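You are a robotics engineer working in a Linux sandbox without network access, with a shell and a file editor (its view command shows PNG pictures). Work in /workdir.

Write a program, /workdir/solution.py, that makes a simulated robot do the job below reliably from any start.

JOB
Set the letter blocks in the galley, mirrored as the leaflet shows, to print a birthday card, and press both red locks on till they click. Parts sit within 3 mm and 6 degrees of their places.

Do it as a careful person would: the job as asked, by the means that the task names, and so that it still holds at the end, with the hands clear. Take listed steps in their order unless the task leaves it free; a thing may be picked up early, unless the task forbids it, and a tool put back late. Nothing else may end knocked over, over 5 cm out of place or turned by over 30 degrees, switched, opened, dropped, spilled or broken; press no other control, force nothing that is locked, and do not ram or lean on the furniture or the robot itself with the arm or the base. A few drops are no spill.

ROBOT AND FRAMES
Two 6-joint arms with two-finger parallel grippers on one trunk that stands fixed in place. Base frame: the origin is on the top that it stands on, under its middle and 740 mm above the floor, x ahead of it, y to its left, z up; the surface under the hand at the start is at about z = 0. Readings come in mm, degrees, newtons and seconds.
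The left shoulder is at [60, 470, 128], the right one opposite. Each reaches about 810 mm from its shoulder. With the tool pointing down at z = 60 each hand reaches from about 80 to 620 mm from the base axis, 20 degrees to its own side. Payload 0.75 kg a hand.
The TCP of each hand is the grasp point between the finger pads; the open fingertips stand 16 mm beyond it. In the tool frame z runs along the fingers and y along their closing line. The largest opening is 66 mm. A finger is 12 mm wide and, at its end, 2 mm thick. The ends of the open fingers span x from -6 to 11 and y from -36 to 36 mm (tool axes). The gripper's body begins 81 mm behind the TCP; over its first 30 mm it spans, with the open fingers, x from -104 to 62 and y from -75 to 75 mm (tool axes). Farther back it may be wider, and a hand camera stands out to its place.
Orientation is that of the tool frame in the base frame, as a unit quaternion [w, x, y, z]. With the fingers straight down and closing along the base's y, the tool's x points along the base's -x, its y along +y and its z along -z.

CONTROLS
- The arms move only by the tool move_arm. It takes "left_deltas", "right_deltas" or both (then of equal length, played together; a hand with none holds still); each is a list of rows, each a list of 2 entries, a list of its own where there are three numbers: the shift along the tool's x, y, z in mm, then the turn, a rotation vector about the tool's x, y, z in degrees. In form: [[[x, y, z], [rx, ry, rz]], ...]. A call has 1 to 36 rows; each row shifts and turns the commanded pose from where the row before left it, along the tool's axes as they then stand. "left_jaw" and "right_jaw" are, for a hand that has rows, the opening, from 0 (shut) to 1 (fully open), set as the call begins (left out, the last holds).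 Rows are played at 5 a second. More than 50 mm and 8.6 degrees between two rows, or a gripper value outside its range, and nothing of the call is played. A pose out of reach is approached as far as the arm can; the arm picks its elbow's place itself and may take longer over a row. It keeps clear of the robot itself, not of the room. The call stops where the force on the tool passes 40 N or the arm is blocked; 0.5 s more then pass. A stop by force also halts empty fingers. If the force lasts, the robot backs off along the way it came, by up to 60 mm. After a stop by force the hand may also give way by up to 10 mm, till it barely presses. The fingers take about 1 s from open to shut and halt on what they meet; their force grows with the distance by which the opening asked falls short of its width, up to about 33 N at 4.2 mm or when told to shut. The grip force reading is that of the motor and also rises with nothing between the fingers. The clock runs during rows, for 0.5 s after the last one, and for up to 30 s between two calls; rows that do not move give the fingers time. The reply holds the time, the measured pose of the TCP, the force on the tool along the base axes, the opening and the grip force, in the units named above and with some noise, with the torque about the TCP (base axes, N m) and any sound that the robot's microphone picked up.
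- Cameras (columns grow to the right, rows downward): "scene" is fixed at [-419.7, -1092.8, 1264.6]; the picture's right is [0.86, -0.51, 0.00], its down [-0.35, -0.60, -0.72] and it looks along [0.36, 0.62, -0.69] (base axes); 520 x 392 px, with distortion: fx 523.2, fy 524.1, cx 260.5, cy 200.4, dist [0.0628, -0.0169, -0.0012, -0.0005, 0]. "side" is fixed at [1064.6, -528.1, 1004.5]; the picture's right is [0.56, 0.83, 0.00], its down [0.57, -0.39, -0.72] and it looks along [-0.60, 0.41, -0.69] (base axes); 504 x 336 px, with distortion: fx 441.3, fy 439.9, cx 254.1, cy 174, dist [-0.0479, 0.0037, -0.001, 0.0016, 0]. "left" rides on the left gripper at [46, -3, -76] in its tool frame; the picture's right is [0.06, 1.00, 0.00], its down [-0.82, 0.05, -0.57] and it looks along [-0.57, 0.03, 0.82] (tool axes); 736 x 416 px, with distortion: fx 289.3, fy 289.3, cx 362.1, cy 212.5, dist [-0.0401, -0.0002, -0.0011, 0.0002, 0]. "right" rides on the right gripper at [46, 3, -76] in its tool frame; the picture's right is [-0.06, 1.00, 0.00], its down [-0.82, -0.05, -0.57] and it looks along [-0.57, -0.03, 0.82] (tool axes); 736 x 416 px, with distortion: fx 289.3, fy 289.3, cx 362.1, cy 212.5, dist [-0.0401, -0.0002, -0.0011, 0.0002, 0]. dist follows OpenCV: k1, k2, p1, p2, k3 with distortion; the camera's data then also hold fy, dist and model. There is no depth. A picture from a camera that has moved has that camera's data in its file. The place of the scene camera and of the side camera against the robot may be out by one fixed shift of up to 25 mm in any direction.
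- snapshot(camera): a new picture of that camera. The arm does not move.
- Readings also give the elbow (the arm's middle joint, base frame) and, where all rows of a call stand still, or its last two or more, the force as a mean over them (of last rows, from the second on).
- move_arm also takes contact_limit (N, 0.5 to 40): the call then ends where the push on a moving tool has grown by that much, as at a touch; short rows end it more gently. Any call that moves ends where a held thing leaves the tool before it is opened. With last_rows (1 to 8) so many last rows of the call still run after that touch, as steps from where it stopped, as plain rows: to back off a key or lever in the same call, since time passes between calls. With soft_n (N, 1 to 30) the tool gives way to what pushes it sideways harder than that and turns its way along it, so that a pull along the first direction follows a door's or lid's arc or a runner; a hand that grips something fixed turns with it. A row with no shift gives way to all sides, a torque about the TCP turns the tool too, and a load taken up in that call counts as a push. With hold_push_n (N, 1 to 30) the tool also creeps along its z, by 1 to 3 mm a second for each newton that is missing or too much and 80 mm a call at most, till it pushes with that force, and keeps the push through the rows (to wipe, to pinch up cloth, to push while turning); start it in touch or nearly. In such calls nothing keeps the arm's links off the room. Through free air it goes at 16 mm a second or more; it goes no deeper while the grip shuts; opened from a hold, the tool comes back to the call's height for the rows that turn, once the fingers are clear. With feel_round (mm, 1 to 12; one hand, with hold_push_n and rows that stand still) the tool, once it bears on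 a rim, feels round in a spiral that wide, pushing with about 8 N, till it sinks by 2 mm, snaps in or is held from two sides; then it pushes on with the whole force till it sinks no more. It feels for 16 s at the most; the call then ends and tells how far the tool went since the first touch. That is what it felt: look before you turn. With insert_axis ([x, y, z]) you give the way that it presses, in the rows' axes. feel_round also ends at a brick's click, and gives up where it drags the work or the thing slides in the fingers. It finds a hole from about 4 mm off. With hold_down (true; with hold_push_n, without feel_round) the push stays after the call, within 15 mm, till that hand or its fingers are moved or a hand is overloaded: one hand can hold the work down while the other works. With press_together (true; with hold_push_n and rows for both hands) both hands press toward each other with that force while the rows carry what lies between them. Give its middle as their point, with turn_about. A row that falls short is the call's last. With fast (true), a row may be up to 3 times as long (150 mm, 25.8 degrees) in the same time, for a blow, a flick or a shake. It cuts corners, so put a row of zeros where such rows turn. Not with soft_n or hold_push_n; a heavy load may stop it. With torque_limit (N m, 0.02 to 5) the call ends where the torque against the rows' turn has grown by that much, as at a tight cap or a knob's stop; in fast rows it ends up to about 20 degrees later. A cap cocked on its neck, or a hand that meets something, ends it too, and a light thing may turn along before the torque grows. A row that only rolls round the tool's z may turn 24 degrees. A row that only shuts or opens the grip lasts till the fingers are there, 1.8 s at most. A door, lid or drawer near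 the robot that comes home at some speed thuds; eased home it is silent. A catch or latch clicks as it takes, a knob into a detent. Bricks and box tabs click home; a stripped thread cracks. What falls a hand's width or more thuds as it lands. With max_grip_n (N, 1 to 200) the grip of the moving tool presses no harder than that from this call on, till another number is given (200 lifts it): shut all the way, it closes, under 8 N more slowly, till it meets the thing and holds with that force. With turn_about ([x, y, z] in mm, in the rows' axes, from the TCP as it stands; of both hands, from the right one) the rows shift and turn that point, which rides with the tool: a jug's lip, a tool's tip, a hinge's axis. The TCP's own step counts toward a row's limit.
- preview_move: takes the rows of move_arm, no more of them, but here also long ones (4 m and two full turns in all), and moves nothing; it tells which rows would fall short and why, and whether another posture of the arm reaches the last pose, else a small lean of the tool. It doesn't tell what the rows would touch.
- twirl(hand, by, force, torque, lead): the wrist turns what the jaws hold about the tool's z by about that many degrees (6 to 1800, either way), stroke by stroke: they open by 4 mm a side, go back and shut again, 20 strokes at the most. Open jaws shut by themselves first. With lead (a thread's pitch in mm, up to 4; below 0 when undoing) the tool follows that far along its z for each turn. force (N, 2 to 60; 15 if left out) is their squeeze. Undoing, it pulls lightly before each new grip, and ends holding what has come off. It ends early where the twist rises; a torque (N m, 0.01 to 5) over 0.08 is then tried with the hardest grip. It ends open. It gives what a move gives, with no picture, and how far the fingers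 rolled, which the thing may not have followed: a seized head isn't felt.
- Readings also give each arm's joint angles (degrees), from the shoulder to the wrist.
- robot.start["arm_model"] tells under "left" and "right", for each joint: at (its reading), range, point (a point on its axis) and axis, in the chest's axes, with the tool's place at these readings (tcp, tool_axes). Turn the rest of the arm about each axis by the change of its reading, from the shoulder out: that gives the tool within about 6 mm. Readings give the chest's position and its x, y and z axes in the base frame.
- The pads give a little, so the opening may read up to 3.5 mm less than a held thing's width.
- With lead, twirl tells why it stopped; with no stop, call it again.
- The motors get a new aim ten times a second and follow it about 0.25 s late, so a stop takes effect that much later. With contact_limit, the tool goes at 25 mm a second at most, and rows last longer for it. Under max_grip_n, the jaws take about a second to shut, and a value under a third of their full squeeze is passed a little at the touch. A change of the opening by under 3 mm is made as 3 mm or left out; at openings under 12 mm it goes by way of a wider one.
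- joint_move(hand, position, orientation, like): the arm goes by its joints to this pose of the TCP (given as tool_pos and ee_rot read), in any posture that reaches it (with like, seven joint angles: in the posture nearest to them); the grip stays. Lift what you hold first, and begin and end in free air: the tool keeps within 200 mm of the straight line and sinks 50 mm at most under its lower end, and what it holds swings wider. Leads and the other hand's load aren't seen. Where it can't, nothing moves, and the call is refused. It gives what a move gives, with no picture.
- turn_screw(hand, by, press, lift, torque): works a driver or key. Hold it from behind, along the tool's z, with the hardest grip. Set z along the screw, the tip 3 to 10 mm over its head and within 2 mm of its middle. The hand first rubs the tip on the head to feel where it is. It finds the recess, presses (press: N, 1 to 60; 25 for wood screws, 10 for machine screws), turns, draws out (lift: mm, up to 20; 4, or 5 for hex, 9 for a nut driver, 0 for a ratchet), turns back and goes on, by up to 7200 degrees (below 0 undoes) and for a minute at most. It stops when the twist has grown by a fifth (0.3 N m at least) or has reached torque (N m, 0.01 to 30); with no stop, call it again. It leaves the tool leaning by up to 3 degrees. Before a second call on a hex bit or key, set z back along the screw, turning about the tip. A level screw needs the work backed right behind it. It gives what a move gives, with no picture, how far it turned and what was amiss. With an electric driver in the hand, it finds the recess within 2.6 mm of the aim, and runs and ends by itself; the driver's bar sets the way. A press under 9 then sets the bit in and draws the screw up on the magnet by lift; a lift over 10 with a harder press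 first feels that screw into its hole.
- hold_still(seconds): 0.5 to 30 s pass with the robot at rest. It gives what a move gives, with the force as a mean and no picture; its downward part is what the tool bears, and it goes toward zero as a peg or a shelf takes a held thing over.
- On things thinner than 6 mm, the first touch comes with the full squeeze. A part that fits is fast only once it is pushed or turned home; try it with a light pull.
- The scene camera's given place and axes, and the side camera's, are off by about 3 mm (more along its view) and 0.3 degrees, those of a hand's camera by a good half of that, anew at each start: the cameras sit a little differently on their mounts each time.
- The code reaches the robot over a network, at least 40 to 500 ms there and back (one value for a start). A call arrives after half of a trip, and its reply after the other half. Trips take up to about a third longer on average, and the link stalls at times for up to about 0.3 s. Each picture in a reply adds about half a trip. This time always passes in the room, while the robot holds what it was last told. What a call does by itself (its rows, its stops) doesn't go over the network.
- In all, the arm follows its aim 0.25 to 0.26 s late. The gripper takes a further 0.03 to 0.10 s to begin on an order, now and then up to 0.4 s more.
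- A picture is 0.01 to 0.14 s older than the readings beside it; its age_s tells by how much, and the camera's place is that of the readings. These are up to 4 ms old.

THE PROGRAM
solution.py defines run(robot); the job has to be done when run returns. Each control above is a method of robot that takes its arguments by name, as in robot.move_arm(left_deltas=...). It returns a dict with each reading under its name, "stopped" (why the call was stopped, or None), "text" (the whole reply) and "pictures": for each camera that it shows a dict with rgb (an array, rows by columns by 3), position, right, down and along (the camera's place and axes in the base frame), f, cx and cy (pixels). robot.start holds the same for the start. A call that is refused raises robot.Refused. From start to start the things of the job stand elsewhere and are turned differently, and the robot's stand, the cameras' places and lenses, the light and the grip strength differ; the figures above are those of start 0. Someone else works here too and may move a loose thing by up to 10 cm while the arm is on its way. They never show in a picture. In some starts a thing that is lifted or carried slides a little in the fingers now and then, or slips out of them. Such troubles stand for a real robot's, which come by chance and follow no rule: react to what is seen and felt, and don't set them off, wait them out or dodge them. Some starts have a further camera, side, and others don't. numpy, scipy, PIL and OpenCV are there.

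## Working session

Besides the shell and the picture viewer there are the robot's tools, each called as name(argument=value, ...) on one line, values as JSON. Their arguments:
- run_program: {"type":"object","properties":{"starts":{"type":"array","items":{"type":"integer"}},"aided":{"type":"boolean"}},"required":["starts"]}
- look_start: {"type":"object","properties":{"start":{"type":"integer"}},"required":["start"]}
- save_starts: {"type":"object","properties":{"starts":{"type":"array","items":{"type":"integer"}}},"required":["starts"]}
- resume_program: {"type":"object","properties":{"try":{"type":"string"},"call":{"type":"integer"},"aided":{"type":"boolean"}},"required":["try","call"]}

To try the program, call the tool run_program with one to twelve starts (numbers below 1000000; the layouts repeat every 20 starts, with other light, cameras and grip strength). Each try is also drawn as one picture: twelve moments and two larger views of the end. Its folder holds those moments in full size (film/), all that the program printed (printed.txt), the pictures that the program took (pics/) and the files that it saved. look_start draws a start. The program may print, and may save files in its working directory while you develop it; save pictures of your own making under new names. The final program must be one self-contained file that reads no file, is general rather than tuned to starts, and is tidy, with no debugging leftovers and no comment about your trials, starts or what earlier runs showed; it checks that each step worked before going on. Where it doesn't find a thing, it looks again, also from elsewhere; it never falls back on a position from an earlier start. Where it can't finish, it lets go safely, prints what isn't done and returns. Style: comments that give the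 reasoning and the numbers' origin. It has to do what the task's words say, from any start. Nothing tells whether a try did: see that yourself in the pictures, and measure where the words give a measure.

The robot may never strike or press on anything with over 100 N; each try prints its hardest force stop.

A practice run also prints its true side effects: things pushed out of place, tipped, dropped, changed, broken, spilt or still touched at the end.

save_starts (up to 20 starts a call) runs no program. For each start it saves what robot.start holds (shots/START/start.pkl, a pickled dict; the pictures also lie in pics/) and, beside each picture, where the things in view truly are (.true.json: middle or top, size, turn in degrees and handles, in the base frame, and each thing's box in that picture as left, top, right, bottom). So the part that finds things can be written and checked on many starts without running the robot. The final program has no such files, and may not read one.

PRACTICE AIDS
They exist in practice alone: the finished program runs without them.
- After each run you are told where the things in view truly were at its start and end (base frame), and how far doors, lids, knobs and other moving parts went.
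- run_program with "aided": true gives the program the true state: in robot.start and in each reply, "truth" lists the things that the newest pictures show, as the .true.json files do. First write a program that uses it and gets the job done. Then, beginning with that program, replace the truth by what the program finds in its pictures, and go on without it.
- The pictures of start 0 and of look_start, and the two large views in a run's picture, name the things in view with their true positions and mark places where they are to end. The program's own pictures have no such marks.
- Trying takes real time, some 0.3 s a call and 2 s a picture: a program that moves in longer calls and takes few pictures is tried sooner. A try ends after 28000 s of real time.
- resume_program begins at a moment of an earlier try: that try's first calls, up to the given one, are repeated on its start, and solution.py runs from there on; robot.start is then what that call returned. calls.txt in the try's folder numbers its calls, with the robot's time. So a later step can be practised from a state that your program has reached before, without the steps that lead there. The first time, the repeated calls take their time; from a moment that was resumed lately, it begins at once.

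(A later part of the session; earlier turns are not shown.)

```bash
cd /workdir; ls; wc -l src/*; cat runs/008_start0/printed.txt | cut -c1-260
```

```text
all.pkl
an.py
an2.py
an3.py
build.py
cam.py
camerr.py
collect.py
data.py
eng.py
fing.py
fr.py
fr2.py
gal.pkl
galcal.py
glyph0.py
glyph1.py
glyphs.pkl
glyphs0.py
kin.py
kinerr.py
leaf.py
pics
pins.py
probe.py
probe2.py
replay.py
runs
shots
solution.py
src
start0
t_d1.py
t_det.py
t_plan.py
tr.py
up.py
v
  195 src/a_base.py
  400 src/b_vision.py
  223 src/c_robot.py
  168 src/d_plan.py
  145 src/e_scene.py
  326 src/f_job.py
   26 src/z_debug.py
 1483 total
[28]     galley left doubt 40.1 q 0.94 n 435 ends 1/6 True [26.17  1.88  4.71  3.5  -4.86  7.49]
[28]     galley left doubt 2.5 q 0.72 n 538 ends 0/88 False [ 1.51 -0.44  0.52  0.39  0.25 -0.15]
[28]     galley left doubt 5.0 q 0.73 n 270 ends 0/22 False [-0.22  0.44 -1.17 -0.27  0.33 -0.07]
[28]   galley guess [254. -42.] 150.0 0 1
[28]     galley left doubt 40.2 q 0.94 n 435 ends 0/0 True [-33.59   0.13   3.1   -3.58   4.84   7.49]
[28]     galley left doubt 32.3 q 0.68 n 339 ends 33/93 False [ 5.89 -0.13 -1.26  0.33 -0.44  0.09]
[28]     galley left doubt 31.3 q 0.90 n 470 ends 29/30 True [11.41  0.64  0.76 -0.22 -0.46 -0.15]
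[28]   galley guess [275. -54.] -30.00000000000003 0 29
[28]     galley left doubt 39.2 q 0.10 n 558 ends 10/104 False [-6.4  -0.17  1.07  0.79 -0.18 -1.04]
[28]     galley left doubt 39.2 q 0.05 n 269 ends 5/47 False [13.79 18.08 -3.91 -0.38  1.77 -1.53]
[28]   galley guess [146.  84.] -85.00000000000001 0 0
[52]     galley left doubt 39.5 q 0.93 n 520 ends 61/78 True [ 1.9  -3.1  -7.47  2.42 -4.82  3.12]
[52]     galley left doubt 4.0 q 0.97 n 433 ends 18/18 True [-0.26  3.44  0.37  0.28 -0.02 -0.12]
[52]     galley left doubt 1.3 q 1.00 n 85 ends 10/10 True [ 2.34 -0.79  0.08 -0.07 -0.08 -0.12]
[52]   galley guess [260. -33.] 155.0 989 89
[52]     galley left doubt 39.4 q 0.80 n 538 ends 14/53 False [-8.15  3.92 -6.61 -2.21  4.82  3.12]
[52]     galley left doubt 38.9 q 0.76 n 535 ends 1/85 False [54.18 -3.83 -2.97 -4.17  3.84  2.96]
[52]   galley guess [257. -33.] -24.999999999999986 0 0
[52]     galley left doubt 38.2 q 0.15 n 649 ends 35/55 False [ -3.52  15.81   2.85   2.89   4.49 -11.05]
[52]     galley left doubt 38.1 q 0.06 n 579 ends 5/38 False [-31.38  44.96   0.08   2.2    0.97  -3.76]
[52]     galley left doubt 38.3 q 0.12 n 321 ends 6/16 False [-35.59  43.12  16.48   1.17  -0.67 -14.22]
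[52]   galley guess [173.  93.] -100.0 0 0
[56]     galley left doubt 1.6 q 0.93 n 434 ends 76/93 True [ 3.23  2.11  1.42  0.23  0.08 -0.15]
[59]     galley left doubt 0.9 q 0.89 n 673 ends 59/60 True [ 2.84 -0.65 -2.01 -0.45 -0.38 -0.17]
[62]     galley left doubt 0.7 q 0.98 n 460 ends 33/33 True [-0.23 -0.   -0.04  0.09 -0.23  0.07]
[65]     galley left doubt 0.5 q 0.97 n 516 ends 70/87 True [-0.26 -0.28  0.57  0.03  0.14  0.06]
[65]     galley left doubt 23.0 q 0.89 n 675 ends 60/61 True [ 0.74  0.17 -0.37  0.11 -0.09 -0.04]
[65]     galley left doubt 2.7 q 0.93 n 520 ends 61/78 True [-1.86 -0.06  1.93  0.03  0.11  0.09]
[65]     galley left doubt 0.8 q 0.97 n 516 ends 70/87 True [-0.23  0.36  0.97  0.05  0.2   0.02]
[65]     galley left doubt 0.7 q 0.98 n 461 ends 33/33 True [ 0.35 -0.18 -0.   -0.   -0.21  0.03]
[65]     galley left doubt 0.6 q 0.94 n 434 ends 76/93 True [ 0.02  0.7   0.43  0.16  0.02 -0.19]
[65]     galley left doubt 0.7 q 0.92 n 432 ends 18/18 True [ 0.71  0.   -0.75 -0.02 -0.13 -0.03]
[65]     galley left doubt 0.9 q 0.85 n 260 ends 6/6 True [ 0.01 -0.71 -1.06 -0.09 -0.11  0.04]
[65] calibration left [-0.23 -0.86 -0.22  5.   -1.81  2.54  0.04 -0.09 -0.18  0.74  0.96  0.13 -1.   -0.02 -0.13  0.01] [286.49 -40.56 154.82]
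[91]     galley right doubt 26.6 q 0.98 n 719 ends 98/115 True [-4.02 22.45  3.07 -1.16  0.6  -8.63]
[91]     galley right doubt 1.9 q 0.98 n 702 ends 59/76 True [-2.68  0.54 -0.88 -0.18  0.18 -0.09]
[91]     galley right doubt 1.0 q 1.00 n 442 ends 22/22 True [ 0.32 -1.28 -0.72  0.03  0.   -0.02]
[91]     galley right doubt 0.9 q 1.00 n 154 ends 22/22 True [ 0.6  -1.01  0.43 -0.05 -0.04 -0.03]
[94]     galley right doubt 1.2 q 0.93 n 422 ends 76/93 True [ 2.2  -1.41  1.74 -0.2   0.17 -0.14]
[97]     galley right doubt 0.8 q 0.91 n 570 ends 31/48 True [ 0.8   1.38 -0.84  0.45  0.18  0.17]
[101]     galley right doubt 0.5 q 0.97 n 426 ends 22/22 True [ 0.35 -0.14 -0.13  0.1  -0.1   0.1 ]
[104]     galley right doubt 0.7 q 0.97 n 559 ends 62/79 True [-0.09 -0.49  0.3   0.02  0.02 -0.01]
[104]     galley right doubt 26.0 q 0.98 n 719 ends 98/115 True [-0.82  0.21  0.06 -0.15 -0.25  0.04]
[104]     galley right doubt 1.2 q 0.98 n 702 ends 59/76 True [ 0.09 -0.21 -0.55 -0.02  0.01 -0.02]
[104]     galley right doubt 1.8 q 0.92 n 571 ends 32/49 True [ 1.73 -0.09 -0.18  0.37  0.12  0.05]
[104]     galley right doubt 0.9 q 0.97 n 559 ends 62/79 True [ 0.33 -0.43  1.    0.13  0.22 -0.02]
[104]     galley right doubt 0.7 q 1.00 n 442 ends 22/22 True [ 0.03  0.64 -0.4   0.09  0.01 -0.02]
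[104]     galley right doubt 0.5 q 0.97 n 427 ends 22/22 True [ 0.36 -0.24  0.03  0.02 -0.03  0.03]
[104]     galley right doubt 0.6 q 0.93 n 422 ends 76/93 True [ 0.5  -0.41  0.71 -0.09 -0.05 -0.07]
[104]     galley right doubt 1.0 q 0.95 n 420 ends 6/6 True [-0.94 -0.01 -0.14  0.06 -0.05 -0.09]
[104]     galley right doubt 0.8 q 0.93 n 390 ends 27/37 True [ 0.01  0.05  0.17  0.03 -0.13 -0.05]
[104]     galley right doubt 0.7 q 0.94 n 340 ends 94/111 True [ 0.74 -0.5   0.13 -0.1  -0.05  0.07]
[104]     galley right doubt 0.8 q 0.97 n 212 ends 22/22 True [-0.56  0.48 -0.44  0.04  0.04 -0.01]
[104]     galley right doubt 0.6 q 1.00 n 154 ends 22/22 True [ 0.31  0.62  0.02  0.09 -0.05  0.02]
[104] calibration right [-0.84 -0.66 -0.32  1.09  1.04 -7.86 -0.14 -0.15 -0.25  0.92 -0.74 -1.22  1.01  0.06 -0.1  -0.05] [269.46 -49.4  153.2 ]
[104] leaflet [494.39   0.02   0.58] spots 62
[104] parts Y[302. 249.   4.]/7/1.63 A[335. 329.   3.]/24/1.56 Y[399. 265.   2.]/-133/1.57 R[463. 366.  -4.]/100/1.48 lock[457. 114.  -3.]/0/1.69 A[333. 162.   3.]/149/1.60 H[261. 180.   3.]/23/1.46 B[ 298. -309.    4.]/177/1.59 P[ 387. -255.    0.]/109/1.59 D
[104] == H, letter 1 of HAPPY left cost 0.06 lean 8 open 48 [261.39 179.57   3.21] 
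[109]   part H [-2.23 -0.21  0.73 -0.03  0.49  0.27] z 3.9 score 1.70
[111]   part H [-0.01  0.03 -0.1  -0.18  0.15 -0.14] z 3.8 score 1.74
[111]     settle 0 [ 0.2   0.3  -1.01  0.15  0.05  0.35]
[112]     settle 0 [-0.74  0.15 -0.52  0.36  0.15  0.15]
[114]   gripped 32.8 34.0
[116]     held q 0.67 [-0.61  0.65  0.32 -0.41  0.08 -0.  ]
[116]   in hand [-0.13  0.65  1.05 -0.41 -0.12 -0.  ]
[119]     held q 0.68 [ 0.03  0.22  0.11  0.38 -0.24  0.05]
[119]     galley left doubt 1.8 q 0.96 n 208 ends 30/30 True [ 0.77  0.04  0.7  -0.02 -0.05 -0.28]
[121]     held q 0.72 [-0.06  0.07 -0.19  0.15  0.1   0.07]
[121]     galley left doubt 0.5 q 0.99 n 181 ends 29/29 True [ 0.27  0.23  0.41  0.06 -0.06 -0.11]
[121]     settle 0 [-0.52 -0.27  4.09  0.08  0.09  0.23]
[122]     settle 1 [-1.44  1.5   1.3   0.49 -0.11  0.02]
[123]     settle 2 [ 1.12  0.07  0.19  0.19 -0.76  0.17]
[124]   by readings [-3.94  1.23  0.85 -0.07 -0.63 -0.03]
[125]     held q 0.68 [ 0.12  0.02 -0.01  0.17 -0.24 -0.03]
[125]     galley left doubt 0.8 q 1.00 n 166 ends 28/28 True [ 0.2   0.3   0.01  0.11 -0.04 -0.15]
[125]   peck 0 [-2.31  0.5   1.05  0.07 -0.82 -0.04]
[127]     held q 0.71 [-0.06  0.11  0.02  0.14  0.18  0.11]
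[127]     galley left doubt 0.8 q 1.00 n 167 ends 28/28 True [ 0.13 -0.18  0.2   0.07 -0.04  0.02]
[127]   slide 0 [-1.18 -0.25  1.36  0.7   0.77  0.12]
[129]     held q 0.69 [ 0.02  0.16  0.02  0.36 -0.01  0.11]
[129]     galley left doubt 0.8 q 1.00 n 167 ends 28/28 True [-0.07  0.2   0.19  0.06 -0.03 -0.01]
[129]   slide 1 [-1.06 -0.06  1.47  1.26  0.92  0.24]
[131]     held q 0.72 [ 0.02  0.05 -0.02  0.13  0.01 -0.01]
[131]     galley left doubt 0.8 q 1.00 n 165 ends 27/27 True [ 0.18  0.14 -0.09  0.05 -0.05  0.  ]
[131]   slide 2 [-0.55  0.03  1.38  1.35  0.8  -0.1 ]
[133]     held q 0.71 [ 0.02  0.01 -0.03  0.07  0.02  0.03]
[133]     galley left doubt 0.8 q 1.00 n 165 ends 27/27 True [-0.07 -0.27  0.06  0.   -0.04  0.05]
[133]   slide 3 [-0.51  0.14  1.49  1.74  0.95 -0.11]
[137]     galley left doubt 0.8 q 0.98 n 216 ends 34/34 True [-0.05  0.12  0.26 -0.   -0.01 -0.11]
[137]     set H, letter 1 of HAPPY q 1.00 seen 1.00 [-0.76  0.18  1.2   1.38  0.51  0.03]
[137] == A, letter 2 of HAPPY left cost 0.12 lean 8 open 48 [334.66 329.13   3.41] 
[141]   part A [-0.79 -0.82 -1.24 -0.27  0.86 -0.04] z 2.2 score 1.68
[143]   part A [-0.2   0.4  -0.53  0.41  0.39  0.09] z 1.6 score 1.65
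[143]     settle 0 [-0.77 -1.07 -0.46 -0.25  0.17 -0.24]
[144]     settle 0 [-1.08 -0.   -0.37  0.18  0.16 -0.32]
[146]   gripped 32.8 34.0
[148]     held q 0.65 [-0.61  0.87 -0.61 -0.1   1.33 -0.2 ]
[148]   in hand [ 0.68  0.87  0.38 -0.1   1.17 -0.2 ]
[152]     held q 0.73 [-0.11  0.02  0.12  0.09  0.18  0.12]
[152]     galley left doubt 0.5 q 0.93 n 228 ends 32/32 True [-0.18 -0.4   0.27 -0.03  0.02 -0.07]
[154]     held q 0.80 [ 0.03 -0.07  0.17 -0.06 -0.27 -0.01]
[154]     galley left doubt 0.4 q 0.98 n 194 ends 33/33 True [ 0.08  0.   -0.04  0.08 -0.02  0.02]
[154]     settle 0 [-0.78 -1.24  4.55 -0.16  0.12 -0.08]
[155]     settle 1 [-2.03  0.87  1.29  0.31 -0.01 -0.02]
[156]     settle 2 [ 0.68  0.09 -0.56  0.11 -0.76 -0.35]
[157]   by readings [-5.49  1.32  0.92 -0.15 -0.61 -0.3 ]
[158]     held q 0.81 [ 0.18 -0.03 -0.16 -0.19 -0.22 -0.16]
[158]     galley left doubt 0.8 q 1.00 n 178 ends 32/32 True [ 0.38  0.19 -0.15  0.06 -0.02  0.02]
[158]   peck 0 [-3.74  0.34  0.54 -0.39 -0.84 -0.45]
[160]     held q 0.83 [-0.03  0.04  0.01  0.03  0.09  0.06]
[160]     galley left doubt 0.8 q 0.99 n 178 ends 32/32 True [ 0.15 -0.15  0.09  0.05 -0.01  0.  ]
[160]   slide 0 [-2.72 -0.39  0.65  0.5   0.69  0.03]
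[162]     held q 0.82 [ 0.    0.01  0.04  0.05 -0.03 -0.01]
[162]     galley left doubt 0.8 q 0.99 n 178 ends 32/32 True [-0.02 -0.02 -0.05  0.03 -0.01 -0.  ]
[162]   slide 1 [-1.51 -0.38  0.63  0.58  0.38  0.04]
[164]     held q 0.83 [ 0.01 -0.05 -0.08 -0.16  0.05 -0.07]
[164]     galley left doubt 0.8 q 0.99 n 177 ends 32/32 True [-0.16  0.19  0.01  0.03 -0.01 -0.02]
[164]   slide 2 [-0.54 -0.42  0.53  0.27  0.15  0.02]
[166]     held q 0.83 [-0.04 -0.02  0.11 -0.08 -0.01  0.01]
[166]     galley left doubt 0.8 q 0.98 n 177 ends 32/32 True [-0.04  0.04  0.01  0.03 -0.01 -0.  ]
[166]   slide 3 [-0.59 -0.44  0.62  0.19  0.17  0.03]
[170]     galley left doubt 0.9 q 0.95 n 234 ends 38/38 True [-0.07 -0.15  0.11  0.01 -0.01  0.04]
[170]     set A, letter 2 of HAPPY q 0.93 seen 1.00 [-1.92 -0.5   0.64 -0.36 -0.26 -0.08]
[170] == P, letter 3 of HAPPY right cost 0.00 lean 0 open 48 [ 387.45 -254.52    0.2 ] 
[175] SETBACK the part isn't where it was
[175] == P, letter 3 of HAPPY right cost 0.00 lean 0 open 48 [ 289.83 -225.36    2.36] 
[178]   part P [-1.38 -1.99  1.59 -0.37  1.04  0.14] z 3.9 score 1.74
[180]   part P [-0.15 -0.09 -0.03  0.   -0.28  0.18] z 3.9 score 1.76
[180]     settle 0 [-0.1  -0.98 -0.36 -0.06 -0.12 -0.1 ]
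[181]     settle 0 [-0.17  1.21  0.89 -0.05 -0.07  0.17]
[183]   gripped 32.8 34.0
[185]     held q 0.87 [ 0.6  -1.51 -0.92  0.36  0.46 -0.31]
[185]   in hand [ 0.14 -1.51 -0.6   0.36  0.53 -0.31]
[188]     held q 0.79 [ 0.27 -0.05  0.28 -0.18 -0.41 -0.03]
[188]     galley right doubt 0.6 q 0.99 n 261 ends 15/15 True [-0.08 -0.67  0.42 -0.03 -0.04  0.15]
[190]     held q 0.85 [-0.09 -0.01 -0.19 -0.01  0.07 -0.04]
[190]     galley right doubt 0.5 q 1.00 n 259 ends 14/14 True [-0.11 -0.22  0.01  0.08 -0.04  0.15]
[190]     settle 0 [-1.43  2.95  2.99 -0.15 -0.09 -0.58]
[191]     settle 1 [-0.11 -1.5   1.88 -0.99 -0.52  0.02]
[192]     settle 2 [ 0.03 -1.36  1.37 -1.1  -0.54  0.13]
[193]     settle 3 [ 0.24 -0.17  0.18 -0.63 -0.58  0.02]
[194]   by readings [-3.45 -0.52  0.5   0.04 -0.46  0.  ]
[195]     held q 0.73 [ 0.55  0.06  0.43  0.12 -0.79 -0.03]
[195]     galley right doubt 0.8 q 1.00 n 254 ends 16/16 True [ 0.04 -0.22 -0.07  0.13 -0.05  0.09]
[195]   peck 0 [-2.4   0.5   1.06  0.11 -1.34 -0.03]
[197]     held q 0.69 [ 0.01 -0.13 -0.12 -0.45 -0.21  0.14]
[197]     galley right doubt 0.9 q 1.00 n 254 ends 16/16 True [-0.04  0.11  0.27  0.11 -0.05 -0.01]
[197]   slide 0 [-2.37  0.09  0.9  -0.42 -0.03  0.09]
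[199]     held q 0.71 [-0.01  0.04  0.    0.12  0.17  0.01]
[199]     galley right doubt 0.9 q 1.00 n 258 ends 16/16 True [-0.09  0.07  0.03  0.1  -0.04  0.02]
[199]   slide 1 [-0.97 -0.4   0.86 -0.43 -0.44 -0.15]
[201]     held q 0.69 [ 0.03  0.04  0.04  0.12  0.02 -0.07]
[201]     galley right doubt 0.9 q 1.00 n 256 ends 16/16 True [ 0.02 -0.23  0.17  0.09 -0.03 -0.01]
[201]   slide 2 [-0.78 -0.48  0.91 -0.22 -0.55  0.03]
[203]     held q 0.70 [ 0.08  0.   -0.03 -0.02 -0.2   0.06]
[203]     galley right doubt 0.9 q 1.00 n 257 ends 16/16 True [ 0.06  0.01  0.18  0.08 -0.04 -0.01]
[203]   slide 3 [-0.65 -0.46  0.89 -0.25 -0.83  0.16]
[207]     galley right doubt 0.9 q 1.00 n 337 ends 16/16 True [-0.08  0.29  0.53 -0.04 -0.02 -0.01]
[207]     set P, letter 3 of HAPPY q 0.92 seen 1.00 [-2.63 -0.38  1.14 -0.04 -0.53  0.42]
[207] SETBACK no part
[207] SETBACK no part
[207] SETBACK no part
Not done: gave up
```

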